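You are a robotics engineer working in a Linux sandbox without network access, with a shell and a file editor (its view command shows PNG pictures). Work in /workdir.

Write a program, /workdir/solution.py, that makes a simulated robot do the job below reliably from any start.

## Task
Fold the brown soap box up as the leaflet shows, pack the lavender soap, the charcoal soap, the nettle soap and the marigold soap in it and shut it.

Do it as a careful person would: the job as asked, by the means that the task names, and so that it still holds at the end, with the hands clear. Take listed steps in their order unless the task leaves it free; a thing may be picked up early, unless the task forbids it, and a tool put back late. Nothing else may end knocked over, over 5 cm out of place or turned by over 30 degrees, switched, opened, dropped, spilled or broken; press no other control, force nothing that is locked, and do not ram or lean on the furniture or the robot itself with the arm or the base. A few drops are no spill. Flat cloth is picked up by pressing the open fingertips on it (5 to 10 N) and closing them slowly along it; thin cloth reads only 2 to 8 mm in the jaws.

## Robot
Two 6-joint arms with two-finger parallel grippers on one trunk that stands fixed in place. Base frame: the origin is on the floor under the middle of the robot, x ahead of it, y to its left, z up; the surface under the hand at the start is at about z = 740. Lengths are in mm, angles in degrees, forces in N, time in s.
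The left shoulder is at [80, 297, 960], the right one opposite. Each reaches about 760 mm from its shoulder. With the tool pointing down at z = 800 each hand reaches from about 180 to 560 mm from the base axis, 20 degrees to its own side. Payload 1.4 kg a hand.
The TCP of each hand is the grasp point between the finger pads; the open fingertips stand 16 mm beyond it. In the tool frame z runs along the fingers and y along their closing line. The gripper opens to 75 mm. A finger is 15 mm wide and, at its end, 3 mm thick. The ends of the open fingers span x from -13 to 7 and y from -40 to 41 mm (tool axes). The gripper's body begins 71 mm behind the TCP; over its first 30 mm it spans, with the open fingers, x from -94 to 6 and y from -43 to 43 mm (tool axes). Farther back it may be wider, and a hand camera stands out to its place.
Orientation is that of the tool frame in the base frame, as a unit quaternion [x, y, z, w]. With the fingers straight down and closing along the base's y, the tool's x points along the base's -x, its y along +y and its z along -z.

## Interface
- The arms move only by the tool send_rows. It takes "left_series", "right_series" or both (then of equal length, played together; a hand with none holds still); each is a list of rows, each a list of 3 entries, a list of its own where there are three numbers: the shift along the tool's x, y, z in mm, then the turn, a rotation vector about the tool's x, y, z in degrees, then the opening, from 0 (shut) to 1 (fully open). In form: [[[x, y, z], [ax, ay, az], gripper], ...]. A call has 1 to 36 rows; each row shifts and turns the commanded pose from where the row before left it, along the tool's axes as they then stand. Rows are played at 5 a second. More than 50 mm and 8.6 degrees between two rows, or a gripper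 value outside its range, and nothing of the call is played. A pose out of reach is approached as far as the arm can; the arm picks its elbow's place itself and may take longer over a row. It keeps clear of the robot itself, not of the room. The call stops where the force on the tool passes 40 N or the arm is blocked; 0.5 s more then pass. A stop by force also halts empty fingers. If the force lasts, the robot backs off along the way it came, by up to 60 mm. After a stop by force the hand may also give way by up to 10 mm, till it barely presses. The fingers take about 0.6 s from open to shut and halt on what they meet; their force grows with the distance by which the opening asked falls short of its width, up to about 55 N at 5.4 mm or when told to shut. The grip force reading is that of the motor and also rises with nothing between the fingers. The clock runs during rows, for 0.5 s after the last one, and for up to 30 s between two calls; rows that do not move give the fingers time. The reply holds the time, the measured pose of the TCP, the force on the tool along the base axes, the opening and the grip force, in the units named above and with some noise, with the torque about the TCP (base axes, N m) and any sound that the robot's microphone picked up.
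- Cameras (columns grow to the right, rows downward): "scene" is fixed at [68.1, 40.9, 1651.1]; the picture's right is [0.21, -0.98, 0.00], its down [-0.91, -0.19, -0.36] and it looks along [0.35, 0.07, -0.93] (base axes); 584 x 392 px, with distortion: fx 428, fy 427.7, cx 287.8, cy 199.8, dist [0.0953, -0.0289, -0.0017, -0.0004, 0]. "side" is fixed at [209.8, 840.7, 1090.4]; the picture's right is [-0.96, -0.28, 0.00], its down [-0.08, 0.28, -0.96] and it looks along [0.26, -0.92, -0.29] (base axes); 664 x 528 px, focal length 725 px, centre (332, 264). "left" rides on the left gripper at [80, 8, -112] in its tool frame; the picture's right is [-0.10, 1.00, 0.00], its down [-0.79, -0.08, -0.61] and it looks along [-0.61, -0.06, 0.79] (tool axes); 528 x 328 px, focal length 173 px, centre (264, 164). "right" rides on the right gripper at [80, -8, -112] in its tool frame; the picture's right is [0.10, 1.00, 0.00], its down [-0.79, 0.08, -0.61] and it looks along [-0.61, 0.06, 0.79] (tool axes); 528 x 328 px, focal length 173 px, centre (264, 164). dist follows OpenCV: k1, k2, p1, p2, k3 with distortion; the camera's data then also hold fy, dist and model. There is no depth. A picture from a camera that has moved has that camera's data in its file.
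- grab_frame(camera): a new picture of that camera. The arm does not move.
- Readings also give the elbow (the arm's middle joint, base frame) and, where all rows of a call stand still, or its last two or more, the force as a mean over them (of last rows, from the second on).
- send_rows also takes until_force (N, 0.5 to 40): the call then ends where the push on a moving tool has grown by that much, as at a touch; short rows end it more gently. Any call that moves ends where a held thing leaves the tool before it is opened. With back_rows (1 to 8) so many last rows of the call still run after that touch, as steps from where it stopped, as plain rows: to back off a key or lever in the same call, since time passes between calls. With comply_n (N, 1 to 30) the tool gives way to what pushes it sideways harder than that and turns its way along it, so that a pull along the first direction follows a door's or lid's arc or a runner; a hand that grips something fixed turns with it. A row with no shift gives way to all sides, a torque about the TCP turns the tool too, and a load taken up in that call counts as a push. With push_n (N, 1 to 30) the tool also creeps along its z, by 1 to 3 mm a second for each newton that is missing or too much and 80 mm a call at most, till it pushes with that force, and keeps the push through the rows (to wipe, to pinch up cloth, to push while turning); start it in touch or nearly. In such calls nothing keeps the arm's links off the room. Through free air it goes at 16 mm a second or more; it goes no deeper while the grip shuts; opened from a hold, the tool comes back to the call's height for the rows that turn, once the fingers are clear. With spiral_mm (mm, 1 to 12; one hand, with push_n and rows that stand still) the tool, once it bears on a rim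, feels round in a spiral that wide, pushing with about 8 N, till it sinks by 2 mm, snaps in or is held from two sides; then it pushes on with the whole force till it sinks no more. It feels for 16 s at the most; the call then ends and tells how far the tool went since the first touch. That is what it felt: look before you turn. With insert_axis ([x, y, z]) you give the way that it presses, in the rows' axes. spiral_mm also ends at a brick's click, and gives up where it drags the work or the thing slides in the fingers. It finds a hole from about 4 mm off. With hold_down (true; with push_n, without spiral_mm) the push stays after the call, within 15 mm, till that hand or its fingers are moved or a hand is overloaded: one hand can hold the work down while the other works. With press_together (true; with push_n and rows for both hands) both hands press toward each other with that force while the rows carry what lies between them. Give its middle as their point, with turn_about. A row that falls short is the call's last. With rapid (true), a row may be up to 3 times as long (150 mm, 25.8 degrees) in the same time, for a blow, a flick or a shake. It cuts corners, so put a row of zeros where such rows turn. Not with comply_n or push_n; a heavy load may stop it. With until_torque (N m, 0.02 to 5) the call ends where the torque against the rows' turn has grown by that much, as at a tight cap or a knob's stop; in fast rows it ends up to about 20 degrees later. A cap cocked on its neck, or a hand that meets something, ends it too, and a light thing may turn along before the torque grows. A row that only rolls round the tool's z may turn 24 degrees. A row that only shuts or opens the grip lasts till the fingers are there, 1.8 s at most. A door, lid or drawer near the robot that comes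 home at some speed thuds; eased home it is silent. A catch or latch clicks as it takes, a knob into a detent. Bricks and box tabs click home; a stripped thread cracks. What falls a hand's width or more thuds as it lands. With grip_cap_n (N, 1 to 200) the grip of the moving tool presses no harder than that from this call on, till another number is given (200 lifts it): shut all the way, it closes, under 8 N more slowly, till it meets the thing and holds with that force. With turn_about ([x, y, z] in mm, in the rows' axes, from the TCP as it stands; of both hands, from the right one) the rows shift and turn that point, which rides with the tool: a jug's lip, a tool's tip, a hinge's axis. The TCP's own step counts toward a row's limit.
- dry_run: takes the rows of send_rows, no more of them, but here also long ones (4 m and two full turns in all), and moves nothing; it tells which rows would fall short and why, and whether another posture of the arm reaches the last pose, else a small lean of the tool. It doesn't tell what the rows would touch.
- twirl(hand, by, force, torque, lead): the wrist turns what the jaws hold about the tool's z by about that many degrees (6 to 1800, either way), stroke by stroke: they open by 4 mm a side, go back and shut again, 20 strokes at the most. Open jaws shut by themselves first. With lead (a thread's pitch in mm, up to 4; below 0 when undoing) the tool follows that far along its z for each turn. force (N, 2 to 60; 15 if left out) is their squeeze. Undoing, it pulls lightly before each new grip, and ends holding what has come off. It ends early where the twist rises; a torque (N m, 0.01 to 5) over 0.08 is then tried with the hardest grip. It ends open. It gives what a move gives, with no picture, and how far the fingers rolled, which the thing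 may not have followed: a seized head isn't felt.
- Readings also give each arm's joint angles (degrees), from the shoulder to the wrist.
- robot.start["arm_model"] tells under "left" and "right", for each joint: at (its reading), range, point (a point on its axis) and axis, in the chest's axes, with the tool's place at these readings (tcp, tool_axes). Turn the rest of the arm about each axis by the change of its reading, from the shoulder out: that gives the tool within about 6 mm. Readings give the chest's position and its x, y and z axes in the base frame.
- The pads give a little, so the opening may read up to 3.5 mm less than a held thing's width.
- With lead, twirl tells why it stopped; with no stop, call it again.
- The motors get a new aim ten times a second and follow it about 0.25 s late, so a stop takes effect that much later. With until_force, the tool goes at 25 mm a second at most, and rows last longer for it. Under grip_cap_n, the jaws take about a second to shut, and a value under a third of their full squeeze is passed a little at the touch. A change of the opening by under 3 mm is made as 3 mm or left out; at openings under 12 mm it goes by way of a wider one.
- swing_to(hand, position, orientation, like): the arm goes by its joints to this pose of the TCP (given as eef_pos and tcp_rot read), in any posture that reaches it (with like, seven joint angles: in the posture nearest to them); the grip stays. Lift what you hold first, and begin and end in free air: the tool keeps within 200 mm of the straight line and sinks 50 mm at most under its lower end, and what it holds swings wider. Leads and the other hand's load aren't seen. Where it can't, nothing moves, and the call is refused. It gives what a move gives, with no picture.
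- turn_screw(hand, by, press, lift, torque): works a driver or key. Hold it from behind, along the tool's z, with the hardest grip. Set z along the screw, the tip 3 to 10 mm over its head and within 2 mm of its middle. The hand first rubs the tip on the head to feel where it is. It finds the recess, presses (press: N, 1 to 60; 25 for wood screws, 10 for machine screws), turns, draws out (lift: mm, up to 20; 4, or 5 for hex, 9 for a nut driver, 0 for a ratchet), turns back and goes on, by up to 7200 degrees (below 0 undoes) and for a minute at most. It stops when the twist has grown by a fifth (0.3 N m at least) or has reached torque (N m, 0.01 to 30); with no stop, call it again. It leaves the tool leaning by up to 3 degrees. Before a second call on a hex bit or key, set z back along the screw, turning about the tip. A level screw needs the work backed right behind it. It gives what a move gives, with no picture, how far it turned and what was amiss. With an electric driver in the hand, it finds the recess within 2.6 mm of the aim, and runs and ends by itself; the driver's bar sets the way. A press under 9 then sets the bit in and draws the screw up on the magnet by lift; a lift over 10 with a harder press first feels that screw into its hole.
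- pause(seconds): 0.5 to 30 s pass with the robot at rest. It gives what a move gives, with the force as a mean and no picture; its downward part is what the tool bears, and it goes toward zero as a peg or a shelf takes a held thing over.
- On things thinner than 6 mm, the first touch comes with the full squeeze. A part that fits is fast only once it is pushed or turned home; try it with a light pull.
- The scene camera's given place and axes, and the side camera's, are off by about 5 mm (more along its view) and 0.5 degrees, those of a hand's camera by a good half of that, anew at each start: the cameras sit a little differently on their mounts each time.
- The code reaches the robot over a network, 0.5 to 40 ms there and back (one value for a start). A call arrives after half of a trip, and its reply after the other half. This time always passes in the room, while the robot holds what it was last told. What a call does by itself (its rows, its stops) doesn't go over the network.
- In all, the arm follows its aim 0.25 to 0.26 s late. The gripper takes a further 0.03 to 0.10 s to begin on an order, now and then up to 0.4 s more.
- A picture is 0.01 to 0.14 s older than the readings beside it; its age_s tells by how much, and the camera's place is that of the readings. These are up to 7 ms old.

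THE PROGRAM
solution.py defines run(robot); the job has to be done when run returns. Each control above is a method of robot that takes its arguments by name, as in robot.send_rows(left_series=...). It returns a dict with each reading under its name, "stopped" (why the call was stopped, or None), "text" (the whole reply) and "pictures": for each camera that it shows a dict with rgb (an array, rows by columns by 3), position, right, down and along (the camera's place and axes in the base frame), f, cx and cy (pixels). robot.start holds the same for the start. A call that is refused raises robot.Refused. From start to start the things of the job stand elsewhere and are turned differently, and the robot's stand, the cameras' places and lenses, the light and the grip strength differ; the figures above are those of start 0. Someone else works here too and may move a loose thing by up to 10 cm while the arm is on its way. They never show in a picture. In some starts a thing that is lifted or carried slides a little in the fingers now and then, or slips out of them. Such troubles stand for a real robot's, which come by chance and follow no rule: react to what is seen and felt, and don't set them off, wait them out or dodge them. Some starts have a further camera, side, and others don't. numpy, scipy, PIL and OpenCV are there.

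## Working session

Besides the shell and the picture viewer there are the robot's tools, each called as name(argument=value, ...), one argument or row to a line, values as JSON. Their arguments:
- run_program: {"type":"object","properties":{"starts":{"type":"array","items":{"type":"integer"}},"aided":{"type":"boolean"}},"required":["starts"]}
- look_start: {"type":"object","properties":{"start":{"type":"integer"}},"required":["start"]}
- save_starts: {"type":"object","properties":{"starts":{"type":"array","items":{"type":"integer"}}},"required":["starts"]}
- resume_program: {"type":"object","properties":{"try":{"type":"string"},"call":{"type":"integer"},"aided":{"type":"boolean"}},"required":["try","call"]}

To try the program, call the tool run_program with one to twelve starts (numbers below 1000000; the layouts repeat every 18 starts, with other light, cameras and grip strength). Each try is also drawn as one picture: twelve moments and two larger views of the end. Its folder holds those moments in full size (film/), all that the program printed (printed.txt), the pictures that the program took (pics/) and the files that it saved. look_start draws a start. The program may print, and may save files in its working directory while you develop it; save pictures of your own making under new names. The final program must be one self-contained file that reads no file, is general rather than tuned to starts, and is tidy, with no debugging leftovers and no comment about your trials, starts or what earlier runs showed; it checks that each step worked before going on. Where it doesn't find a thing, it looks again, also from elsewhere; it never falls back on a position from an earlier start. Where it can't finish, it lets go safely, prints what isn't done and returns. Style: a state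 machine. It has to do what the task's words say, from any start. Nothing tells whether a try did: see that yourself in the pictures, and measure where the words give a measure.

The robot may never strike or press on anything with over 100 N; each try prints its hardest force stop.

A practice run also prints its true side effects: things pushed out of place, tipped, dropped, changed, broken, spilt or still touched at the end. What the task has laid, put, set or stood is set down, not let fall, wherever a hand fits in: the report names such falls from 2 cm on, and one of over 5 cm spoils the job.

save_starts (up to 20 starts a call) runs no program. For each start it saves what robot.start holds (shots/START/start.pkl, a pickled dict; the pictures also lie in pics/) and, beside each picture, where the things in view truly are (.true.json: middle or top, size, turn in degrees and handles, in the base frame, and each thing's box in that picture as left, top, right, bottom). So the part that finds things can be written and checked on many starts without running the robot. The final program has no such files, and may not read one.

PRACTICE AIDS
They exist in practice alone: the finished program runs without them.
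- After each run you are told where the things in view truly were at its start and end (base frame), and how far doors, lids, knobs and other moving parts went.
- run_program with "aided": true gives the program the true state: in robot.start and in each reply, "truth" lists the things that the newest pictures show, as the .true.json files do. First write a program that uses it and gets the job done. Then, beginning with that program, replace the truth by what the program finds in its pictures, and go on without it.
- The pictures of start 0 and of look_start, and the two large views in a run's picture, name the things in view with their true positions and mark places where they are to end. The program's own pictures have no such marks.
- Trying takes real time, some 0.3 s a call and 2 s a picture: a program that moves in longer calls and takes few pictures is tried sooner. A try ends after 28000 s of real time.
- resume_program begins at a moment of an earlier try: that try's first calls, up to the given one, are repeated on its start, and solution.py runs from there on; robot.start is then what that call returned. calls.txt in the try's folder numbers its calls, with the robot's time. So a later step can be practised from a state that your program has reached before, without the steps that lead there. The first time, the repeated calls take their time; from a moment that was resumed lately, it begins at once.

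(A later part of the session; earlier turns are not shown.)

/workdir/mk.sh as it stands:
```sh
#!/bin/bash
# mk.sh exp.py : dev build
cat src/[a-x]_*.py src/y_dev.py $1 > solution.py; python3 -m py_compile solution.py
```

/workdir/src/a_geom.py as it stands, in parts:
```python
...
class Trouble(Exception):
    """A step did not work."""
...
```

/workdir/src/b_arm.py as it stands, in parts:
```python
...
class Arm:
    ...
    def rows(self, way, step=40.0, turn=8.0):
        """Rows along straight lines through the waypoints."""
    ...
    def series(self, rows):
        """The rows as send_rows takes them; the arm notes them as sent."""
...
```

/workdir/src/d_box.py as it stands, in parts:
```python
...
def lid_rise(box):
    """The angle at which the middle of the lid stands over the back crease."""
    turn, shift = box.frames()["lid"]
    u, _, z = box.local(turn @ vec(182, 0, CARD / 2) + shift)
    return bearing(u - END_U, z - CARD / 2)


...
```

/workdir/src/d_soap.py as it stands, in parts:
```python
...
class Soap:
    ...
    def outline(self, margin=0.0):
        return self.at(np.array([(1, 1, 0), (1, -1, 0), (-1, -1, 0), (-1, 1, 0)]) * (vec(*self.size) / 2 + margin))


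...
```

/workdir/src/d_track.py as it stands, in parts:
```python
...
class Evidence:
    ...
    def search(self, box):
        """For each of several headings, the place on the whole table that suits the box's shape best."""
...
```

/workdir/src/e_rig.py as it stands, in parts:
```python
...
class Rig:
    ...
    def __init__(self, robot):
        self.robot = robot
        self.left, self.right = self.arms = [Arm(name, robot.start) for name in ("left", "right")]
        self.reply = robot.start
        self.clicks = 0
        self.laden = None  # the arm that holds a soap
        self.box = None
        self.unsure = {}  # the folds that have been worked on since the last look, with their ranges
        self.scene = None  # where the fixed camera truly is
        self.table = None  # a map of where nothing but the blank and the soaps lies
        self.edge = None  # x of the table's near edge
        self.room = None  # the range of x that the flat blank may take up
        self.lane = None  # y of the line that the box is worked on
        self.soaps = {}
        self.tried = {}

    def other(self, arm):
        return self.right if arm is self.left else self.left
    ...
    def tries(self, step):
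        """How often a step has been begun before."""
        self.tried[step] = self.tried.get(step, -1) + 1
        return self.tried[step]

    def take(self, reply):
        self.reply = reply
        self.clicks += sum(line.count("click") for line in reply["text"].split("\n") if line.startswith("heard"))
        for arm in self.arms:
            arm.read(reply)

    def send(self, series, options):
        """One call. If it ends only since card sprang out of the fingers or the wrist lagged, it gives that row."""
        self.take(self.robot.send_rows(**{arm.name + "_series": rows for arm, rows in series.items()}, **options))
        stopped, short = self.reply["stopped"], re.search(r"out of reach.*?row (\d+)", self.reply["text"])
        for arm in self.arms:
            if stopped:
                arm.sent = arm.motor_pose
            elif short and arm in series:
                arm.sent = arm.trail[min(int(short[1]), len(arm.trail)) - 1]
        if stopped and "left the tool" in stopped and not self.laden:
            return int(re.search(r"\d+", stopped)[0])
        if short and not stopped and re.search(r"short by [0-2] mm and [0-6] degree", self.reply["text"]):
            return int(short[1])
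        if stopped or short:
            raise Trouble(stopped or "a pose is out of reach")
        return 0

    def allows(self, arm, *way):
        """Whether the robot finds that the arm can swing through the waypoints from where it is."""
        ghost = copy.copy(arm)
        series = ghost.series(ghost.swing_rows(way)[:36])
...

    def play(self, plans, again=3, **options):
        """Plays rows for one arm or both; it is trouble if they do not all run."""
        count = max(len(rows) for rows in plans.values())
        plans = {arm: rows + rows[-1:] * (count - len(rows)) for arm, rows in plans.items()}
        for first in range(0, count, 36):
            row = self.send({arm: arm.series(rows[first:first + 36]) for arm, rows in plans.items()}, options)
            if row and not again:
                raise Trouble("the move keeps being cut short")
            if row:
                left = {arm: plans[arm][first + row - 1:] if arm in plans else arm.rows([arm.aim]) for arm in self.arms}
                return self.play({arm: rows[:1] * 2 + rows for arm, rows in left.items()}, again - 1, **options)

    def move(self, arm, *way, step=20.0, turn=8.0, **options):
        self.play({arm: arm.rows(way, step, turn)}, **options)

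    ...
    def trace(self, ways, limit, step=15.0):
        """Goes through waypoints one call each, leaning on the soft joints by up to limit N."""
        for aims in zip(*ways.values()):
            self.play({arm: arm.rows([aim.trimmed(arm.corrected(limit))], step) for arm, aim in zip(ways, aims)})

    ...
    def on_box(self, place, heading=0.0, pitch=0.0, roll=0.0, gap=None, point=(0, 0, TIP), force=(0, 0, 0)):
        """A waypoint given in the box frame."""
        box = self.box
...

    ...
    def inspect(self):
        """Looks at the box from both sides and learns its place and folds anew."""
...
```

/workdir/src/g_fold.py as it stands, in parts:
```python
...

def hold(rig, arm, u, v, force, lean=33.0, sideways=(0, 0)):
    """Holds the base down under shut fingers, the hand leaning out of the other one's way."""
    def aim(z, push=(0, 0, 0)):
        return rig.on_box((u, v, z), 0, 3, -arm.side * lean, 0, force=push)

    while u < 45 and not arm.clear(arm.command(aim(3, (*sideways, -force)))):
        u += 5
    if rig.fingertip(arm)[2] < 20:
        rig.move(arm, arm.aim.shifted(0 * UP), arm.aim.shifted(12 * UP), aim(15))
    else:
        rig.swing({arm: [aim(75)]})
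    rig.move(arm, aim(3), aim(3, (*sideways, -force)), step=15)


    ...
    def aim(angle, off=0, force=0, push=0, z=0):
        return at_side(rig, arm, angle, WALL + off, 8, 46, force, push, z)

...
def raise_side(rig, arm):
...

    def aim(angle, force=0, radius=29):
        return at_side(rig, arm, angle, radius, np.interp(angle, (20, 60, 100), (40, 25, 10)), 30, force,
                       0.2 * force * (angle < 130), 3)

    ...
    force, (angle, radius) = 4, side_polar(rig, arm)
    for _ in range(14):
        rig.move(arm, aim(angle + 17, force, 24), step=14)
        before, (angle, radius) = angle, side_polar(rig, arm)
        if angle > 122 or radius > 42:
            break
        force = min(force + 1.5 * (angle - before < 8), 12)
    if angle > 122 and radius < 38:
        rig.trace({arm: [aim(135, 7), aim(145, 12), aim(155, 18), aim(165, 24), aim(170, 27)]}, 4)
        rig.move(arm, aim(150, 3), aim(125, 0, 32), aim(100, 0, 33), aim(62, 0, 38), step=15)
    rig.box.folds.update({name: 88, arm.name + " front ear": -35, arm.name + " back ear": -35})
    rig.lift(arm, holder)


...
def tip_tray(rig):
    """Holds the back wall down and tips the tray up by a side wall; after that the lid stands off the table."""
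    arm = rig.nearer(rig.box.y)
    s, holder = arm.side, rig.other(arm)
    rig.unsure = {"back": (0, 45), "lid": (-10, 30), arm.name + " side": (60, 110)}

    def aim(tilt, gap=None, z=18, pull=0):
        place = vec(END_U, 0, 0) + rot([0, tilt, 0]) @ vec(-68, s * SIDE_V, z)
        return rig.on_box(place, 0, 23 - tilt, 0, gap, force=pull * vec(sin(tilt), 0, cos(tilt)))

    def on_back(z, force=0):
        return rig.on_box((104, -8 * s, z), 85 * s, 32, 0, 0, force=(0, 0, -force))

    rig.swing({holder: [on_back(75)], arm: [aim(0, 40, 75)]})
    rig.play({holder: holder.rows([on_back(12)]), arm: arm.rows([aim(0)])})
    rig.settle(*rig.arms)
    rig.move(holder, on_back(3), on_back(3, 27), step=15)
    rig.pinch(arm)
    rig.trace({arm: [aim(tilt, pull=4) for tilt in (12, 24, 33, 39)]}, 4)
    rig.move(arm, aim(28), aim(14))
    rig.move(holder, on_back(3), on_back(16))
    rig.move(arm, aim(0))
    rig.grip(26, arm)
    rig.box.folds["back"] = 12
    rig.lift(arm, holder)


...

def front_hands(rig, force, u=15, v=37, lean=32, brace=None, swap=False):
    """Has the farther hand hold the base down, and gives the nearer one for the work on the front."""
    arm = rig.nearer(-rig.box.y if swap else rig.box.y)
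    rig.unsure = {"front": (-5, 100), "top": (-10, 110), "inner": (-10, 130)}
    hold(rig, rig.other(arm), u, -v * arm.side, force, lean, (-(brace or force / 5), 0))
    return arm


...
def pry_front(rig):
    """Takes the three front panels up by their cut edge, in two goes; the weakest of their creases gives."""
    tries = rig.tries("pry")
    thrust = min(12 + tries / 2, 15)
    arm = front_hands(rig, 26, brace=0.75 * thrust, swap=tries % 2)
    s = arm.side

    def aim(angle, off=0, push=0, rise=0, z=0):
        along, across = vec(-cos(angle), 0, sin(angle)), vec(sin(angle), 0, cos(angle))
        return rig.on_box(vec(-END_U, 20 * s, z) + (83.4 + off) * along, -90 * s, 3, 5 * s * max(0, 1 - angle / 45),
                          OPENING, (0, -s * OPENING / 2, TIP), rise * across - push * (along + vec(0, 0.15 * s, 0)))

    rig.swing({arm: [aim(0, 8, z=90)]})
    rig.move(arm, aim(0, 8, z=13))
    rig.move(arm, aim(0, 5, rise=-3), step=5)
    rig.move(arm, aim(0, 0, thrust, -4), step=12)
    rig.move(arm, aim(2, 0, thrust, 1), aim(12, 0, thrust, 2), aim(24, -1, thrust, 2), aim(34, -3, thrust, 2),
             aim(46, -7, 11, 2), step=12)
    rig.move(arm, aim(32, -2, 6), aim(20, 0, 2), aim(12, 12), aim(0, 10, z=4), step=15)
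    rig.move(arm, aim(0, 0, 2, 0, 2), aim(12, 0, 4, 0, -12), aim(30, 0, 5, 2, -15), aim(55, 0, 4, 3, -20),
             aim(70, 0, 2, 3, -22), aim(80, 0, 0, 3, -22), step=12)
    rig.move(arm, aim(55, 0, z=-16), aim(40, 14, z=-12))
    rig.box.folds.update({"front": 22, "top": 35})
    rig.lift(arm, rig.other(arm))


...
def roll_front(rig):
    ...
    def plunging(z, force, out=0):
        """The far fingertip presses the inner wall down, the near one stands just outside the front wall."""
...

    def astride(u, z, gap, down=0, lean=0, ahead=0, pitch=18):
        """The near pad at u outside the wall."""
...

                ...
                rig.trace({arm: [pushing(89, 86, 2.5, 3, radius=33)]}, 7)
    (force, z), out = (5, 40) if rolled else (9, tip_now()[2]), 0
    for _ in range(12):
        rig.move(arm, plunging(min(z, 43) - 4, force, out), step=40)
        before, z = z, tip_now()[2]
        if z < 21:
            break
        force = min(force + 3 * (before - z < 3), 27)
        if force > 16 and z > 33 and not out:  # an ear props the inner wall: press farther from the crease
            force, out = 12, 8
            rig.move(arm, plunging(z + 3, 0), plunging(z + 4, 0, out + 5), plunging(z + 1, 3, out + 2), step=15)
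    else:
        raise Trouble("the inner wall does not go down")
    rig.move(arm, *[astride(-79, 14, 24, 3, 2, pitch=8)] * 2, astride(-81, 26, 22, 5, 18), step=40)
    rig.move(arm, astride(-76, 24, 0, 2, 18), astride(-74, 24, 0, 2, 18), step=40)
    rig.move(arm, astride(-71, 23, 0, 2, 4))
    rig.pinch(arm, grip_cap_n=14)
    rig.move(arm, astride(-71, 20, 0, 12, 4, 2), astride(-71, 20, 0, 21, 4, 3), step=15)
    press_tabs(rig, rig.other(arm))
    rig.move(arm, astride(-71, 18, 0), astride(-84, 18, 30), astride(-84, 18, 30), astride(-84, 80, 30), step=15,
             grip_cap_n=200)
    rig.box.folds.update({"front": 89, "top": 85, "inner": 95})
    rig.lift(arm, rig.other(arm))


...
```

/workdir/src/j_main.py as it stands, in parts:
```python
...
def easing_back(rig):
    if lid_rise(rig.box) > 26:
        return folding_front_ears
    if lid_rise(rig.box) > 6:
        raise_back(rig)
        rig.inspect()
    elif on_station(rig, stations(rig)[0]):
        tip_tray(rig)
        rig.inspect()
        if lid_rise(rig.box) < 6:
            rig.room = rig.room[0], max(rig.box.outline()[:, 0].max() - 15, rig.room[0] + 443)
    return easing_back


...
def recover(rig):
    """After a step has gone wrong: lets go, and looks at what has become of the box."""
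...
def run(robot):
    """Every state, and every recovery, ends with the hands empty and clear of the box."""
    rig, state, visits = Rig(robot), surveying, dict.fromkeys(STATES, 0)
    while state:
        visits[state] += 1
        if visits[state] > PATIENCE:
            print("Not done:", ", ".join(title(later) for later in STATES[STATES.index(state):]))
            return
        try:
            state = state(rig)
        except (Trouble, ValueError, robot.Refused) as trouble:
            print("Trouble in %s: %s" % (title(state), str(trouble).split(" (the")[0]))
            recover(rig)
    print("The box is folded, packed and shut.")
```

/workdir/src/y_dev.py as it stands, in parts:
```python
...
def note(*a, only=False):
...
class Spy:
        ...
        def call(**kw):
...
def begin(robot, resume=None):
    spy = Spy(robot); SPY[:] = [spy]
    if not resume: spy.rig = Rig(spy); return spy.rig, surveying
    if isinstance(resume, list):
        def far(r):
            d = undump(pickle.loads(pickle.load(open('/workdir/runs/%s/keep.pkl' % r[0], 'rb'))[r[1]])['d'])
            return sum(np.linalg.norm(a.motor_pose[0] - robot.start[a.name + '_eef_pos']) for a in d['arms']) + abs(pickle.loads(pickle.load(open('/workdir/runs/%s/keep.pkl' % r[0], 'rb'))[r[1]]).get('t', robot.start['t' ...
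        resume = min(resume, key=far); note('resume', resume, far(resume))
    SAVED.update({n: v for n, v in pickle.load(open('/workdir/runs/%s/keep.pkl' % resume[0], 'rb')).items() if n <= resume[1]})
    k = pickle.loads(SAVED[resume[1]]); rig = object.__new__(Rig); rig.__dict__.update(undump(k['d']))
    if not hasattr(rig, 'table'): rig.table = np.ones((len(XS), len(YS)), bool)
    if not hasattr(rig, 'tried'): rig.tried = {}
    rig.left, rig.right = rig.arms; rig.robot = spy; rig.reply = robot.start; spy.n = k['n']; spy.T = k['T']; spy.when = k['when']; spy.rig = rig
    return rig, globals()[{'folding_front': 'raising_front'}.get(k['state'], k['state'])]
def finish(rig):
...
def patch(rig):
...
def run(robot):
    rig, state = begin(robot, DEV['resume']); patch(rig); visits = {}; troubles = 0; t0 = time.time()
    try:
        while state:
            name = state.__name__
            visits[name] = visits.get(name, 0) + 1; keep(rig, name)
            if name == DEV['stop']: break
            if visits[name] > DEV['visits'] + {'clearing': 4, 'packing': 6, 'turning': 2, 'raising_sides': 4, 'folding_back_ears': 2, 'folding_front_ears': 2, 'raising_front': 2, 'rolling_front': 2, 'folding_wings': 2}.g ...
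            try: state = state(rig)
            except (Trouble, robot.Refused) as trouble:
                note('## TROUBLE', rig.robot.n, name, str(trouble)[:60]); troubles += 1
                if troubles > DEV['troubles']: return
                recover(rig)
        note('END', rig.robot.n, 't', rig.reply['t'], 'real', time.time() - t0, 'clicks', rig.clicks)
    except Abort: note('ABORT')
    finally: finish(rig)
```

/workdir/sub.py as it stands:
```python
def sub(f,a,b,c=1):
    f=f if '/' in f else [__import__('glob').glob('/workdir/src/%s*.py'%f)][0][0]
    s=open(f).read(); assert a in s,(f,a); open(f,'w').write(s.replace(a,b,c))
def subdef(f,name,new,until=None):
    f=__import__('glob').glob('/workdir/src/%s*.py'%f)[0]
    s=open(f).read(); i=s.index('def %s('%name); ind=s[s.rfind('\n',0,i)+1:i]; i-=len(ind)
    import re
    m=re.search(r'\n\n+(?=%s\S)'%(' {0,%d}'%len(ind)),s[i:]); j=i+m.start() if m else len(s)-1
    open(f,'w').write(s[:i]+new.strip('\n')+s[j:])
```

```bash
cd /workdir; python3 - <<'EOF'
from sub import *
# leeway
subdef('e_','send','''
    def send(self, series, options):
        """One call. If it ends only since card sprang out of the fingers or a row fell a little short, gives that row."""
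        self.take(self.robot.send_rows(**{arm.name + "_series": rows for arm, rows in series.items()}, **options))
        stopped = self.reply["stopped"]
        short = re.search(r"out of reach.*?row (\\d+).*?short by ([\\d.]+) mm and ([\\d.]+) degree", self.reply["text"])
        for arm in self.arms:
            if stopped:
                arm.sent = arm.motor_pose
            elif short and arm in series:
                arm.sent = arm.trail[min(int(short[1]), len(arm.trail)) - 1]
        if stopped and "left the tool" in stopped and not self.laden:
            return int(re.search(r"\\d+", stopped)[0])
        leeway = min(3 + 7 * self.troubles, 24)
        if short and not stopped and float(short[2]) <= leeway and float(short[3]) <= 5 + leeway / 4:
            return int(short[1])
        if stopped or "out of reach" in self.reply["text"]:
            raise Trouble(stopped or "a pose is out of reach")
        return 0
''')
subdef('e_','play','''
    def play(self, plans, again=3, **options):
        """Plays rows for one arm or both; it is trouble if they do not all run."""
        first, count = 0, max(len(rows) for rows in plans.values())
        plans = {arm: rows + rows[-1:] * (count - len(rows)) for arm, rows in plans.items()}
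        while first < count:
            row = self.send({arm: arm.series(rows[first:first + 36]) for arm, rows in plans.items()}, options)
            if self.reply["stopped"] and not again:
                raise Trouble("the move keeps being cut short")
            if self.reply["stopped"]:
                left = {arm: plans[arm][first + row - 1:] if arm in plans else arm.rows([arm.aim]) for arm in self.arms}
                return self.play({arm: rows[:1] * 2 + rows for arm, rows in left.items()}, again - 1, **options)
            first += row or 36
''')
sub('e_','''        self.tried = {}
''','''        self.tried = {}
        self.troubles = 0  # how often the present state has gone wrong
''')
sub('j_','''        try:
            state = state(rig)
        except (Trouble, ValueError, robot.Refused) as trouble:
''','''        try:
            state, before = state(rig), state
            rig.troubles *= state is before
        except (Trouble, ValueError, robot.Refused) as trouble:
            rig.troubles += 1
''')
sub('y_','''            try: state = state(rig)
            except (Trouble, robot.Refused) as trouble:
''','''            try: state, before = state(rig), state; rig.troubles *= state is before
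            except (Trouble, robot.Refused) as trouble:
                rig.troubles += 1
''')
sub('y_','''    if not hasattr(rig, 'tried'): rig.tried = {}
''','''    if not hasattr(rig, 'tried'): rig.tried = {}
    if not hasattr(rig, 'troubles'): rig.troubles = 0
''')
# holder swivel
sub('g_','''def hold(rig, arm, u, v, force, lean=33.0, sideways=(0, 0)):''','''def hold(rig, arm, u, v, force, lean=33.0, sideways=(0, 0), swivel=0.0):''')
sub('g_','''rig.on_box((u, v, z), 0, 3, -arm.side * lean, 0, force=push)''','''rig.on_box((u, v, z), -arm.side * swivel, 3, -arm.side * lean, 0, force=push)''')
sub('g_','''lean=32, brace=None, swap=False):''','''lean=32, brace=None, swap=False, swivel=0):''')
sub('g_','''(-(brace or force / 5), 0))''','''(-(brace or force / 5), 0), swivel)''')
sub('g_','''swap=tries % 2)''','''swap=tries % 2, swivel=SWIVEL[0])''')
# roll
sub('g_','''        if force > 16 and z > 33 and not out:  # an ear props the inner wall: press farther from the crease
            force, out = 12, 8
            rig.move(arm, plunging(z + 3, 0), plunging(z + 4, 0, out + 5), plunging(z + 1, 3, out + 2), step=15)
''','''        if force > 19 and z > 34 and not out:  # an ear props the inner wall: press farther from the crease
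            force, out = 15, 4
            rig.move(arm, plunging(z + 3, 0), plunging(z + 4, 0, out + 1), plunging(z + 1, 3, out), step=15)
''')
sub('g_','''    rig.move(arm, astride(-71, 23, 0, 2, 4))
''','''    rig.move(arm, astride(-71, 23, 0, 2, 4))
    if arm.width < 7:
        raise Trouble("the inner wall is not between the fingers")
''')
# sides
sub('g_','''    def aim(angle, force=0, radius=29):''','''    def aim(angle, force=0, radius=31):''')
sub('g_','''        rig.trace({arm: [aim(135, 7),''','''        rig.move(arm, aim(100, 0, 26), aim(52, 0, 30), aim(75, 1, 30), aim(100, 3), aim(122, 5), step=14)
        rig.trace({arm: [aim(135, 7),''')
# tip
sub('g_','''    rig.trace({arm: [aim(tilt, pull=4) for tilt in (12, 24, 33, 39)]}, 4)''','''    rig.trace({arm: [aim(tilt, pull=4) for tilt in (12, 24, 33, 40 + 4 * min(rig.tries("tip"), 3))]}, 4)''')
sub('j_','''        if lid_rise(rig.box) < 6:
            rig.room = rig.room[0], max(rig.box.outline()[:, 0].max() - 15, rig.room[0] + 443)''','''        if lid_rise(rig.box) < 4:  # the flap may have been caught under the leaflet
            rig.room = rig.room[0], max(rig.box.outline()[:, 0].max() - 15, rig.room[0] + 455)''')
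EOF
cat > e.py <<'EOF'
CAMS = lambda arm, n: ('scene',)
SWIVEL = [0]
def run(robot):
    rig, state = begin(robot, [('105_start123',303)]); patch(rig)
    try:
        rig.troubles = 5; rig.tried['pry'] = -1
        try: pry_front(rig); rig.inspect()
        except Trouble as t: note('TROUBLE', t); recover(rig)
        SWIVEL[0] = 15; rig.troubles = 0; rig.tried['pry'] = 6
        for _ in range(2):
            try: pry_front(rig); rig.inspect()
            except Trouble as t: note('TROUBLE', t); recover(rig)
    finally: finish(rig)
EOF
./mk.sh e.py
```

```text
(no output)
```

resume_program(
  try="105_start123",
  call=303,
  aided=true,
)

```text
start 123: the program ran to its end; ended at 565 s after 68 calls; force stops 0; side effects: none; picture: runs/110_start123/film.png
truly, at the start (base frame, mm): brown soap box middle [414.0, -55.0, 741.0], turned -92.0 degrees; lavender soap middle [320.0, 169.0, 752.0], turned -5.0 degrees; brown soap box inside top [415.0, -55.0, 743.0], turned -92.0 degrees; charcoal soap middle [465.0, 249.0, 752.0], turned -178.0 degrees; nettle soap middle [301.0, -337.0, 752.0], turned 161.0 degrees; marigold soap middle [539.0, -235.0, 752.0], turned -103.0 degrees; brown soap box left front ear middle [323.0, 59.0, 741.0], turned to 0.0 degrees (shut 90.0, open 0.0); brown soap box right side middle [410.0, -166.0, 741.0], turned to 0.0 degrees (shut 90.0, open 0.0); brown soap box right front ear middle [315.0, -163.0, 741.0], turned to 0.0 degrees (shut 90.0, open 0.0); brown soap box left side middle [418.0, 56.0, 741.0], turned to 0.0 degrees (shut 90.0, open 0.0); brown soap box right back ear middle [503.0, -169.0, 741.0], turned to 0.0 degrees (shut 90.0, open 0.0); brown soap box wall top middle [297.0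, -51.0, 741.0], turned to 0.0 degrees (shut 90.0, open 0.0); brown soap box front wall middle [320.0, -52.0, 741.0], turned to -0.0 degrees (shut 90.0, open 0.0); brown soap box inner wall middle [275.0, -50.0, 741.0], turned to 0.0 degrees (shut 90.0, open 0.0); brown soap box left back ear middle [510.0, 53.0, 741.0], turned to 0.0 degrees (shut 90.0, open 0.0); brown soap box back wall middle [507.0, -58.0, 741.0], turned to -0.0 degrees (shut 90.0, open 0.0)
truly, at the end (base frame, mm): brown soap box middle [396.0, -4.0, 741.0], turned -93.0 degrees; lavender soap middle [320.0, 169.0, 752.0], turned -5.0 degrees; brown soap box inside top [398.0, -4.0, 743.0], turned -93.0 degrees; charcoal soap middle [465.0, 249.0, 752.0], turned -178.0 degrees; nettle soap middle [301.0, -337.0, 752.0], turned 161.0 degrees; marigold soap middle [539.0, -235.0, 752.0], turned -103.0 degrees; gift crate middle [408.0, 400.0, 756.0], turned -90.0 degrees; brown soap box right side middle [392.0, -97.0, 761.0], turned to 85.6 degrees (shut 90.0, open 0.0); brown soap box left front ear middle [326.0, 68.0, 763.0], turned to 82.8 degrees (shut 90.0, open 0.0); brown soap box right front ear middle [319.0, -70.0, 763.0], turned to 81.9 degrees (shut 90.0, open 0.0); brown soap box left side middle [401.0, 88.0, 761.0], turned to 85.8 degrees (shut 90.0, open 0.0); brown soap box right back ear middle [463.0, -78.0, 762.0], turned to 91.5 degrees (shut 90.0, open 0.0); brown soap box left back ear middle [470.0, 63.0, 762.0], turned to 91.9 degrees (shut 90.0, open 0.0); brown soap box right lid wing middle [560.0, -114.0, 799.0], turned to 9.2 degrees (shut 90.0, open 0.0); brown soap box wall top middle [280.0, 1.0, 742.0], turned to 0.8 degrees (shut 90.0, open 0.0); brown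 soap box inner wall middle [257.0, 2.0, 742.0], turned to 0.9 degrees (shut 90.0, open 0.0)
truly, parts that move: brown soap box left front ear turns from 90 (shut) to 0 (open) degrees: 0 at the start, 0 to 82.9 on the way, 82.8 at the end; brown soap box right side turns from 90 (shut) to 0 (open) degrees: 0 at the start, 0 to 86.8 on the way, 85.6 at the end; brown soap box right front ear turns from 90 (shut) to 0 (open) degrees: 0 at the start, 0 to 82 on the way, 81.9 at the end; brown soap box left side turns from 90 (shut) to 0 (open) degrees: 0 at the start, 0 to 85.9 on the way, 85.8 at the end; brown soap box right back ear turns from 90 (shut) to 0 (open) degrees: 0 at the start, 0 to 92.6 on the way, 91.5 at the end; brown soap box wall top turns from 90 (shut) to 0 (open) degrees: 0 at the start, -0.1 to 5.2 on the way, 0.8 at the end; brown soap box front wall turns from 90 (shut) to 0 (open) degrees: -0 at the start, -0 to 6.1 on the way, 0.1 at the end; brown soap box inner wall turns from 90 (shut) to 0 (open) degrees: 0 at the start, 0 to 4.4 on the way, 0.9 at the end
```

```bash
cd /workdir; cat runs/110_start123/verb.txt | cut -c1-200
```

```text
resume ('105_start123', 303) 9.44
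 > pry_front 303
  l 304 15,37,75  tip 14,40,74 rot 0,0,0 F -7,3,1 w0.0 
  l 305 15,37,3 -9,0,-26 tip 10,39,1 rot 0,1,0 F 4,1,17 w0.0 
  r 306 -166,-20,90  tip -164,-21,93 rot 0,0,0 F -1,-2,0 w74.9 
  r 307 -166,-20,13  tip -166,-21,18 rot 0,0,0 F -1,0,2 w74.9 
  r 308 -162,-20,0 0,0,-3 tip -166,-23,4 rot 0,0,0 F -1,-1,6 w74.9 
  r 309 -158,-20,0 12,2,-4 tip -154,-24,5 rot -1,-1,-1 F -10,3,5 w74.9 
   ! 310 ['right hand out of reach, : row 4 (row 4: the arm would meet the other arm; short by 6.0 mm and 1.0 degrees)']
   ! 311 ['right hand out of reach, : row 1 (row 1: the arm would meet the other arm; short by 7.0 mm and 2.0 degrees)']
   ! 312 ['right hand out of reach, : row 1 (row 1: the arm would meet the other arm; short by 6.0 mm and 4.0 degrees)']
  r 312 -127,-20,55 9,2,-7 tip -148,-28,21 rot -2,-4,0 F -9,-2,-2 w74.9 
  r 313 -168,-20,4  tip -147,0,7 rot 2,-12,-1 F 1,1,20 w74.2 
  r 314 -89,-20,60 3,0,1 tip -78,-5,48 rot 3,-11,-2 F -4,-6,-1 w74.9 
  r 315 -149,-20,51  tip -156,-9,25 rot 1,-6,-1 F 2,3,-1 w74.9 
  r 316 -148,-55,130  tip -167,-43,105 rot 2,-7,-1 F 0,1,0 w74.9 
  l 316 14,72,130  tip 13,72,121 rot 0,0,0 F 0,1,-1 w0.0 
   T 395,-15,0 B=30 LS=86 LFE=83 LBE=92 RS=86 RFE=82 RBE=93 RW=9  
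 > pry_front 322
  r 323 15,-37,75  tip -1,-30,69 rot 2,-7,-1 F -6,-3,1 w0.0 
  r 324 15,-37,3 -11,0,-26 tip 2,-25,2 rot 2,-2,-2 F 0,-6,21 w0.0 
  l 325 -166,20,90  tip -167,21,88 rot 0,0,0 F -1,0,1 w74.9 
  l 326 -166,20,13  tip -166,19,12 rot 0,0,0 F -4,4,2 w74.9 
  l 327 -163,20,0 0,0,-3 tip -166,20,3 rot 0,1,0 F -4,4,8 w74.9 
   ! 328 ['left hand out of reach, : row 8 (row 8: the arm would meet the other arm; short by 11.0 mm and 2.0 degrees)']
  l 328 -158,20,0 15,-2,-4 tip -156,19,4 rot 0,-1,0 F -12,2,7 w74.9 
  r 328 15,-37,3 -11,0,-26 tip 2,-25,2 rot 2,-2,-2 F 2,-4,20 w0.0 
TROUBLE a pose is out of reach
   T 393,0,1   ERR FL-14
 > pry_front 346
  r 347 15,-37,75  tip 15,-38,75 rot 0,0,0 F -7,-3,1 w0.0 
  r 348 15,-37,3 -11,0,-26 tip 5,-38,2 rot 0,2,1 F 0,0,16 w0.0 
  l 349 -166,20,90  tip -167,20,91 rot 0,0,0 F 0,0,0 w74.9 
  l 350 -166,20,13  tip -165,17,14 rot 0,0,0 F 0,0,3 w74.9 
  l 351 -163,20,0 0,0,-3 tip -165,19,3 rot 0,0,0 F -2,2,8 w74.9 
  l 352 -158,20,0 15,-2,-4 tip -155,20,3 rot 0,0,0 F -14,5,4 w74.9 
   ! 353 ['left hand out of reach, : row 4 (row 4: the arm would meet the other arm; short by 6.0 mm and 0.0 degrees)']
  l 353 -127,20,55 9,-2,-7 tip -149,24,18 rot 1,-4,0 F -11,3,0 w74.9 
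  r 353 15,-37,3 -11,0,-26 tip 8,-40,2 rot 0,1,0 F 5,-1,14 w0.0 
TROUBLE a pose is out of reach
   T 396,-2,-3   
```

```bash
cd /workdir; ls; wc -l src/*; cat fin.sh mk.sh; cat e.py
```

```text
__pycache__
dev.py
e.py
fin.sh
lab.py
last.sh
maps.py
mk.sh
mont.py
old
out.txt
outs.sh
ov.py
pics
replay.py
runs
shots
show.py
solution.py
src
start0
sub.py
tab.py
tc.py
te.py
ts.py
tt.py
v
vb.sh
verb.txt
   127 src/a_geom.py
   169 src/b_arm.py
   110 src/c_view.py
   181 src/d_box.py
   113 src/d_soap.py
   195 src/d_track.py
   222 src/e_rig.py
   179 src/f_setup.py
   394 src/g_fold.py
   169 src/h_soap.py
   236 src/i_shut.py
   237 src/j_main.py
   181 src/y_dev.py
  2513 total
#!/bin/sh
cd /workdir && cat src/[a-x]_*.py > solution.py && python3 - <<'PY'
import re, ast
s = open('solution.py').read()
s = re.sub(r'\n+(# -{20,} )', r'\n\n\n\1', s)
open('solution.py', 'w').write(s); ast.parse(s)
print(len(s.split('\n')), 'lines; long:', [i + 1 for i, l in enumerate(s.split('\n')) if len(l) > 120])
PY
#!/bin/bash
# mk.sh exp.py : dev build
cat src/[a-x]_*.py src/y_dev.py $1 > solution.py; python3 -m py_compile solution.py
CAMS = lambda arm, n: ('scene',)
SWIVEL = [0]
def run(robot):
    rig, state = begin(robot, [('105_start123',303)]); patch(rig)
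    try:
        rig.troubles = 5; rig.tried['pry'] = -1
        try: pry_front(rig); rig.inspect()
        except Trouble as t: note('TROUBLE', t); recover(rig)
        SWIVEL[0] = 15; rig.troubles = 0; rig.tried['pry'] = 6
        for _ in range(2):
            try: pry_front(rig); rig.inspect()
            except Trouble as t: note('TROUBLE', t); recover(rig)
    finally: finish(rig)
```

```bash
cd /workdir; cat src/e_rig.py; cat src/j_main.py
```

```text
# ---------------------------------------------------------------- the robot

class Rig:
    """Both arms, the cameras and what is known about the table."""

    def __init__(self, robot):
        self.robot = robot
        self.left, self.right = self.arms = [Arm(name, robot.start) for name in ("left", "right")]
        self.reply = robot.start
        self.clicks = 0
        self.laden = None  # the arm that holds a soap
        self.box = None
        self.unsure = {}  # the folds that have been worked on since the last look, with their ranges
        self.scene = None  # where the fixed camera truly is
        self.table = None  # a map of where nothing but the blank and the soaps lies
        self.edge = None  # x of the table's near edge
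        self.room = None  # the range of x that the flat blank may take up
        self.lane = None  # y of the line that the box is worked on
        self.soaps = {}
        self.tried = {}
        self.troubles = 0  # how often the present state has gone wrong

    def other(self, arm):
        return self.right if arm is self.left else self.left

    def nearer(self, y):
        return self.left if y > 0 else self.right

    def limbs(self):
        """Points along both upper arms and forearms."""
        joints = [chain(arm.side, inverse(arm.side, *arm.motor_pose))[0] for arm in self.arms]
        return np.concatenate([np.linspace(places[i], places[i + 1], 12) for places in joints for i in (1, 2)])

    def tries(self, step):
        """How often a step has been begun before."""
        self.tried[step] = self.tried.get(step, -1) + 1
        return self.tried[step]

    def take(self, reply):
        self.reply = reply
        self.clicks += sum(line.count("click") for line in reply["text"].split("\n") if line.startswith("heard"))
        for arm in self.arms:
            arm.read(reply)

    def send(self, series, options):
        """One call. If it ends only since card sprang out of the fingers or a row fell a little short, gives that row."""
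        self.take(self.robot.send_rows(**{arm.name + "_series": rows for arm, rows in series.items()}, **options))
        stopped = self.reply["stopped"]
        short = re.search(r"out of reach.*?row (\d+).*?short by ([\d.]+) mm and ([\d.]+) degree", self.reply["text"])
        for arm in self.arms:
            if stopped:
                arm.sent = arm.motor_pose
            elif short and arm in series:
                arm.sent = arm.trail[min(int(short[1]), len(arm.trail)) - 1]
        if stopped and "left the tool" in stopped and not self.laden:
            return int(re.search(r"\d+", stopped)[0])
        leeway = min(3 + 7 * self.troubles, 24)
        if short and not stopped and float(short[2]) <= leeway and float(short[3]) <= 5 + leeway / 4:
            return int(short[1])
        if stopped or "out of reach" in self.reply["text"]:
            raise Trouble(stopped or "a pose is out of reach")
        return 0

    def allows(self, arm, *way):
        """Whether the robot finds that the arm can swing through the waypoints from where it is."""
        ghost = copy.copy(arm)
        series = ghost.series(ghost.swing_rows(way)[:36])
        return "every row is in reach" in self.robot.dry_run(**{arm.name + "_series": series})["text"]

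    def play(self, plans, again=3, **options):
        """Plays rows for one arm or both; it is trouble if they do not all run."""
        first, count = 0, max(len(rows) for rows in plans.values())
        plans = {arm: rows + rows[-1:] * (count - len(rows)) for arm, rows in plans.items()}
        while first < count:
            row = self.send({arm: arm.series(rows[first:first + 36]) for arm, rows in plans.items()}, options)
            if self.reply["stopped"] and not again:
                raise Trouble("the move keeps being cut short")
            if self.reply["stopped"]:
                left = {arm: plans[arm][first + row - 1:] if arm in plans else arm.rows([arm.aim]) for arm in self.arms}
                return self.play({arm: rows[:1] * 2 + rows for arm, rows in left.items()}, again - 1, **options)
            first += row or 36

    def move(self, arm, *way, step=20.0, turn=8.0, **options):
        self.play({arm: arm.rows(way, step, turn)}, **options)

    def together(self, way, step=20.0):
        """Moves both arms through the waypoints that way(arm) gives."""
        self.play({arm: arm.rows(way(arm), step) for arm in self.arms})

    def trace(self, ways, limit, step=15.0):
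        """Goes through waypoints one call each, leaning on the soft joints by up to limit N."""
        for aims in zip(*ways.values()):
            self.play({arm: arm.rows([aim.trimmed(arm.corrected(limit))], step) for arm, aim in zip(ways, aims)})

    def settle(self, *arms, within=2.0):
        """Takes up what the arms fall short of their aims in free air."""
        for _ in range(3):
            ways = {arm: [arm.aim] for arm in arms if arm.miss() > within}
            if ways:
                self.trace(ways, 4.0)

    def grip(self, gap, *arms, **options):
        """Opens or shuts the fingers and waits for them."""
        for arm in arms:
            arm.gap, arm.trail = gap, [arm.sent]
        if self.send(dict.fromkeys(arms, [[[0, 0, 0], [0, 0, 0], gap / OPENING]] * 2), options):
            self.play({arm: arm.rows([arm.aim]) * 3 for arm in self.arms})

    def pinch(self, *arms, **options):
        """Shuts the fingers on card."""
        self.grip(0, *arms, **options)
        if not all(0.7 < arm.width < 14 for arm in arms):
            raise Trouble("no card between the fingers")

    def swing(self, ways):
        self.play({arm: arm.swing_rows(way) for arm, way in ways.items()})

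    def rest(self, seconds=0.5):
        self.take(self.robot.pause(seconds=seconds))

    def lift(self, *arms, height=130.0):
        """Eases off, rises straight up over the walls, and goes on up away from the other hand."""
        def way(arm):
            z = arm.aim.place[2] - TABLE
            rises = (0, 0), (0, 10), (0, max(20, 58 - z)), (35 * arm.side, max(30, height - z))
            return [arm.aim.shifted(vec(0, aside, rise)) for aside, rise in rises]

        self.play({arm: arm.rows(way(arm), 25) for arm in arms})

    def aside(self, arm):
        return Aim((290, 330 * arm.side, 915), orient(0, 10), OPENING)

    def park(self, *arms):
        self.swing({arm: [self.aside(arm)] for arm in arms or self.arms})

    def nudge(self, steps, gaps, **options):
        """Shifts hands in the base frame from wherever their commands are, whatever comes of it."""
        series = {arm.name + "_series": [[(arm.motor_pose[1].T @ step).tolist(), [0, 0, 0], gaps[arm] / OPENING]
                                         for step in steps[arm]] for arm in steps}
        self.take(self.robot.send_rows(**series, **options))

    def relax(self):
        """Takes the commands back to where the hands are, so that they lean on nothing."""
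        rows = {arm: arm.swing_rows([Aim(*arm.pose, point=(0, 0, 0))]) for arm in self.arms}
        try:
            self.play(rows, again=0)
        except Trouble:
            self.rest()

    def let_go(self):
        """From wherever the hands are: opens them, gets them up and brings their commands back in step."""
        def height(arm):
            return arm.point(vec(0, 0, TIP))[2] - TABLE

        self.relax()
        arm, self.laden = self.laden, None
        if arm and arm.width > 20:
            self.nudge({arm: [-5 * UP] * int(np.clip(height(arm) / 5 - 1, 1, 30))}, {arm: 0}, until_force=7)
        gaps = {arm: min(OPENING, arm.width + 14 * (arm.width > 0.7)) for arm in self.arms}
        self.nudge(dict.fromkeys(self.arms, [0 * UP] * 2), gaps, grip_cap_n=200)
        for attempt in range(10):
            low = sorted((arm for arm in self.arms if height(arm) < 120), key=height, reverse=True)
            if not low:
                break
            movers = low[attempt // 3 % len(low):][:1] if attempt % 3 == 0 or attempt == 1 else self.arms
            gaps.update({arm: OPENING for arm in movers if attempt and gaps[arm] > 1})
            self.nudge({arm: [vec(0, arm.side * (2 if height(arm) < 48 else 12), 14 * (height(arm) < 170))] * 4
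                        for arm in movers}, gaps)
        else:
            raise Trouble("a hand does not come free")
        for arm in sorted(self.arms, key=lambda arm: -arm.side * arm.pose[0][1]):
            aim = self.aside(arm)
            p, R = forward(arm.side, arm.command(aim))
            self.take(self.robot.swing_to(hand=arm.name, position=p.tolist(),
                                          orientation=Rotation.from_matrix(R).as_quat().tolist()))
            if self.reply["stopped"]:
                raise Trouble(self.reply["stopped"])
            arm.sent, arm.aim, arm.gap = (p, R), aim, gaps[arm]

    def picture(self, name):
        return self.robot.grab_frame(camera=name)["pictures"][name]

    def look(self, arm):
        picture = self.picture(arm.name)
        return View(picture, arm.camera(picture))

    def overview(self):
        return View(self.picture("scene"), self.scene)

    def on_box(self, place, heading=0.0, pitch=0.0, roll=0.0, gap=None, point=(0, 0, TIP), force=(0, 0, 0)):
        """A waypoint given in the box frame."""
        box = self.box
        return Aim(box.at(place), orient(box.heading + heading, pitch, roll), gap, point, yaw(box.heading) @ force)

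    def on_panel(self, name, folds, place, R, gap=None, force=(0, 0, 0)):
        """A waypoint given on a panel as it lies in the flat blank, with the box folded so."""
        turn, shift = self.box.frames(folds)[name]
        return Aim(turn @ place + shift, turn @ R, gap, force=yaw(self.box.heading) @ force)

    def fingertip(self, arm):
        """Where the middle between the fingertips is in the box frame."""
        return self.box.local(arm.point(vec(0, 0, TIP)))

    def lookout(self, arm):
        box = self.box
        place = np.clip(box.x, 320, 430), np.clip(box.y, -90, 90) + 125 * arm.side, TABLE + 140
        return Aim(place, orient(-85 * arm.side, 28), OPENING)

    def inspect(self):
        """Looks at the box from both sides and learns its place and folds anew."""
        for _ in range(2):
            before = self.box.pose
            self.swing({arm: [self.lookout(arm)] for arm in self.arms})
            self.rest()
            views = [self.look(arm) for arm in self.arms]
            self.park()
            track(self.box, views + [self.overview()], self.unsure)
            if np.linalg.norm(self.box.pose - before) < 60:
                break
        self.unsure = {}


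# ---------------------------------------------------------------- the states
# Each state looks at what is known, does one thing about it and comes round again to check that,
# or names the next state.

def locate_soaps(rig):
    """Finds all four soaps: from above, and where that does not show them, with the hand cameras."""
    views = [rig.overview()]
    found = find_soaps(rig, views, FLAT)
    for x, y in ((None, None), (400, 230), (470, 120), (330, 120)):
        for arm in rig.arms:
            if len(found) < len(SOAP_NAMES):
                if x:
                    rig.swing({arm: [Aim((x, y * arm.side, TABLE + 190), orient(-25 * arm.side, 35), OPENING)]})
                    rig.rest()
                views += [rig.look(arm), rig.overview()]
                found = {**find_soaps(rig, views[-2:], FLAT), **found}
                rig.park(arm)
    if len(found) < len(SOAP_NAMES):
        found = {**find_soaps(rig, views, ON_EDGE), **found}
    if len(found) < len(SOAP_NAMES):
        raise Trouble("not all soaps are to be seen")
    rig.soaps = found


def on_station(rig, x):
    """Whether the box stands at x on its lane; if not, takes it there."""
    box = rig.box
    overreaching = lid_rise(box) < 6 and box.outline()[:, 0].max() > rig.room[1] + 10
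    if (abs(box.pose - (x, rig.lane, 0)) < (16, 22, 6)).all() and not overreaching:
        return True
    shift_box(rig, x)
    rig.inspect()
    return False


def surveying(rig):
    survey(rig)
    locate_soaps(rig)
    rig.table |= raster([soap.outline(20) for soap in rig.soaps.values()])
    rig.lane = choose_lane(rig)
    return clearing


def clearing(rig):
    for soap in in_the_way(rig, rig.lane):
        put_aside(rig, soap)
        locate_soaps(rig)
        return clearing
    rig.inspect()
    return turning


def turning(rig):
    if abs(rig.box.heading) <= SKEW:
        return raising_sides
    turn_blank(rig)
    rig.inspect()
    return turning


def raising_sides(rig):
    for arm in rig.arms:
        if rig.box.folds[arm.name + " side"] < 76:
            raise_side(rig, arm)
            rig.inspect()
            return raising_sides
    return folding_back_ears


def folding_back_ears(rig):
    for arm in rig.arms:
        if rig.box.folds[arm.name + " back ear"] < 78:
            if on_station(rig, stations(rig)[0]):
                fold_ear(rig, arm, 1)
                rig.inspect()
            return folding_back_ears
    return easing_back


def easing_back(rig):
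    if lid_rise(rig.box) > 26:
        return folding_front_ears
    if lid_rise(rig.box) > 6:
        raise_back(rig)
        rig.inspect()
    elif on_station(rig, stations(rig)[0]):
        tip_tray(rig)
        rig.inspect()
        if lid_rise(rig.box) < 4:  # the flap may have been caught under the leaflet
            rig.room = rig.room[0], max(rig.box.outline()[:, 0].max() - 15, rig.room[0] + 455)
    return easing_back


def folding_front_ears(rig):
    for arm in rig.arms:
        if rig.box.folds[arm.name + " front ear"] < 72:
            if on_station(rig, stations(rig)[1]):
                fold_ear(rig, arm, -1)
                rig.inspect()
            return folding_front_ears
    return raising_front


def raising_front(rig):
    if not on_station(rig, stations(rig)[1]):
        return raising_front
    if sum(front_folds(rig.box)) < 38:
        pry_front(rig)
        rig.inspect()
    if sum(front_folds(rig.box)) < 25:
        return raising_front
    knead_front(rig)
    rig.inspect()
    return rolling_front


def rolling_front(rig):
    if front_is_locked(rig.box):
        return seating_front
    front, bend = front_folds(rig.box)
    if front < 29 or bend < 22:
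        return raising_front
    if on_station(rig, stations(rig)[1]):
        roll_front(rig)
        rig.inspect()
    return rolling_front


def seating_front(rig):
    seat_front(rig)
    rig.inspect()
    if not front_is_locked(rig.box):
        return rolling_front
    tray = [name for name in PANELS if name.split()[-1] in ("front", "top", "inner", "side", "ear")]
    rig.box.folds.update(dict.fromkeys(tray, 89.5))
    rig.box.fixed.update(tray)
    return packing


def packing(rig):
    if not on_station(rig, stations(rig)[2]):
        return packing
    locate_soaps(rig)
    loose = [rig.soaps[name] for name in SOAP_NAMES if not is_packed(rig, rig.soaps[name])]
    if not loose:
        return folding_flap
    pack_soap(rig, loose[0])
    rig.inspect()
    return packing


def folding_flap(rig):
    if rig.box.folds["flap"] > 42:
        return folding_wings
    if on_station(rig, stations(rig)[2]):
        fold_flap(rig)
        rig.inspect()
    return folding_flap


def folding_wings(rig):
    for arm in rig.arms:
        if rig.box.folds[arm.name + " wing"] < 40:
            if on_station(rig, stations(rig)[2]):
                fold_wing(rig, arm)
                rig.inspect()
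            return folding_wings
    return lowering_lid


def lowering_lid(rig):
    if lid_slope(rig.box) < 40:
        return tucking
    if on_station(rig, stations(rig)[2]):
        lower_lid(rig)
        rig.inspect()
    return lowering_lid


def tucking(rig):
    slope, inside = lid_slope(rig.box), on_flap(rig.box)[0] > -70 and lid_slope(rig.box) < 13
    if slope > 40:
        return lowering_lid
    if not is_covered(rig):
        rig.box.folds.update({"back": 42, "lid": 35, "left wing": 58, "right wing": 58})
        rig.unsure = LID_LOOSE
    elif inside and slope < 3:
        return None
    elif inside:
        press_lid(rig)
    elif slope < 18:
        lift_lid(rig)
    else:
        tuck_flap(rig)
    rig.inspect()
    return tucking


STATES = (surveying, clearing, turning, raising_sides, folding_back_ears, easing_back, folding_front_ears,
          raising_front, rolling_front, seating_front, packing, folding_flap, folding_wings, lowering_lid, tucking)
PATIENCE = 18  # how often a state may come round


def title(state):
    return state.__name__.replace("_", " ")


def recover(rig):
    """After a step has gone wrong: lets go, and looks at what has become of the box."""
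    for _ in range(3):
        try:
            rig.let_go()
            if rig.lane is not None:
                rig.inspect()
            return
        except (Trouble, ValueError, rig.robot.Refused) as trouble:
            print("Trouble while letting go:", trouble)


def run(robot):
    """Every state, and every recovery, ends with the hands empty and clear of the box."""
    rig, state, visits = Rig(robot), surveying, dict.fromkeys(STATES, 0)
    while state:
        visits[state] += 1
        if visits[state] > PATIENCE:
            print("Not done:", ", ".join(title(later) for later in STATES[STATES.index(state):]))
            return
        try:
            state, before = state(rig), state
            rig.troubles *= state is before
        except (Trouble, ValueError, robot.Refused) as trouble:
            rig.troubles += 1
            print("Trouble in %s: %s" % (title(state), str(trouble).split(" (the")[0]))
            recover(rig)
    print("The box is folded, packed and shut.")
```

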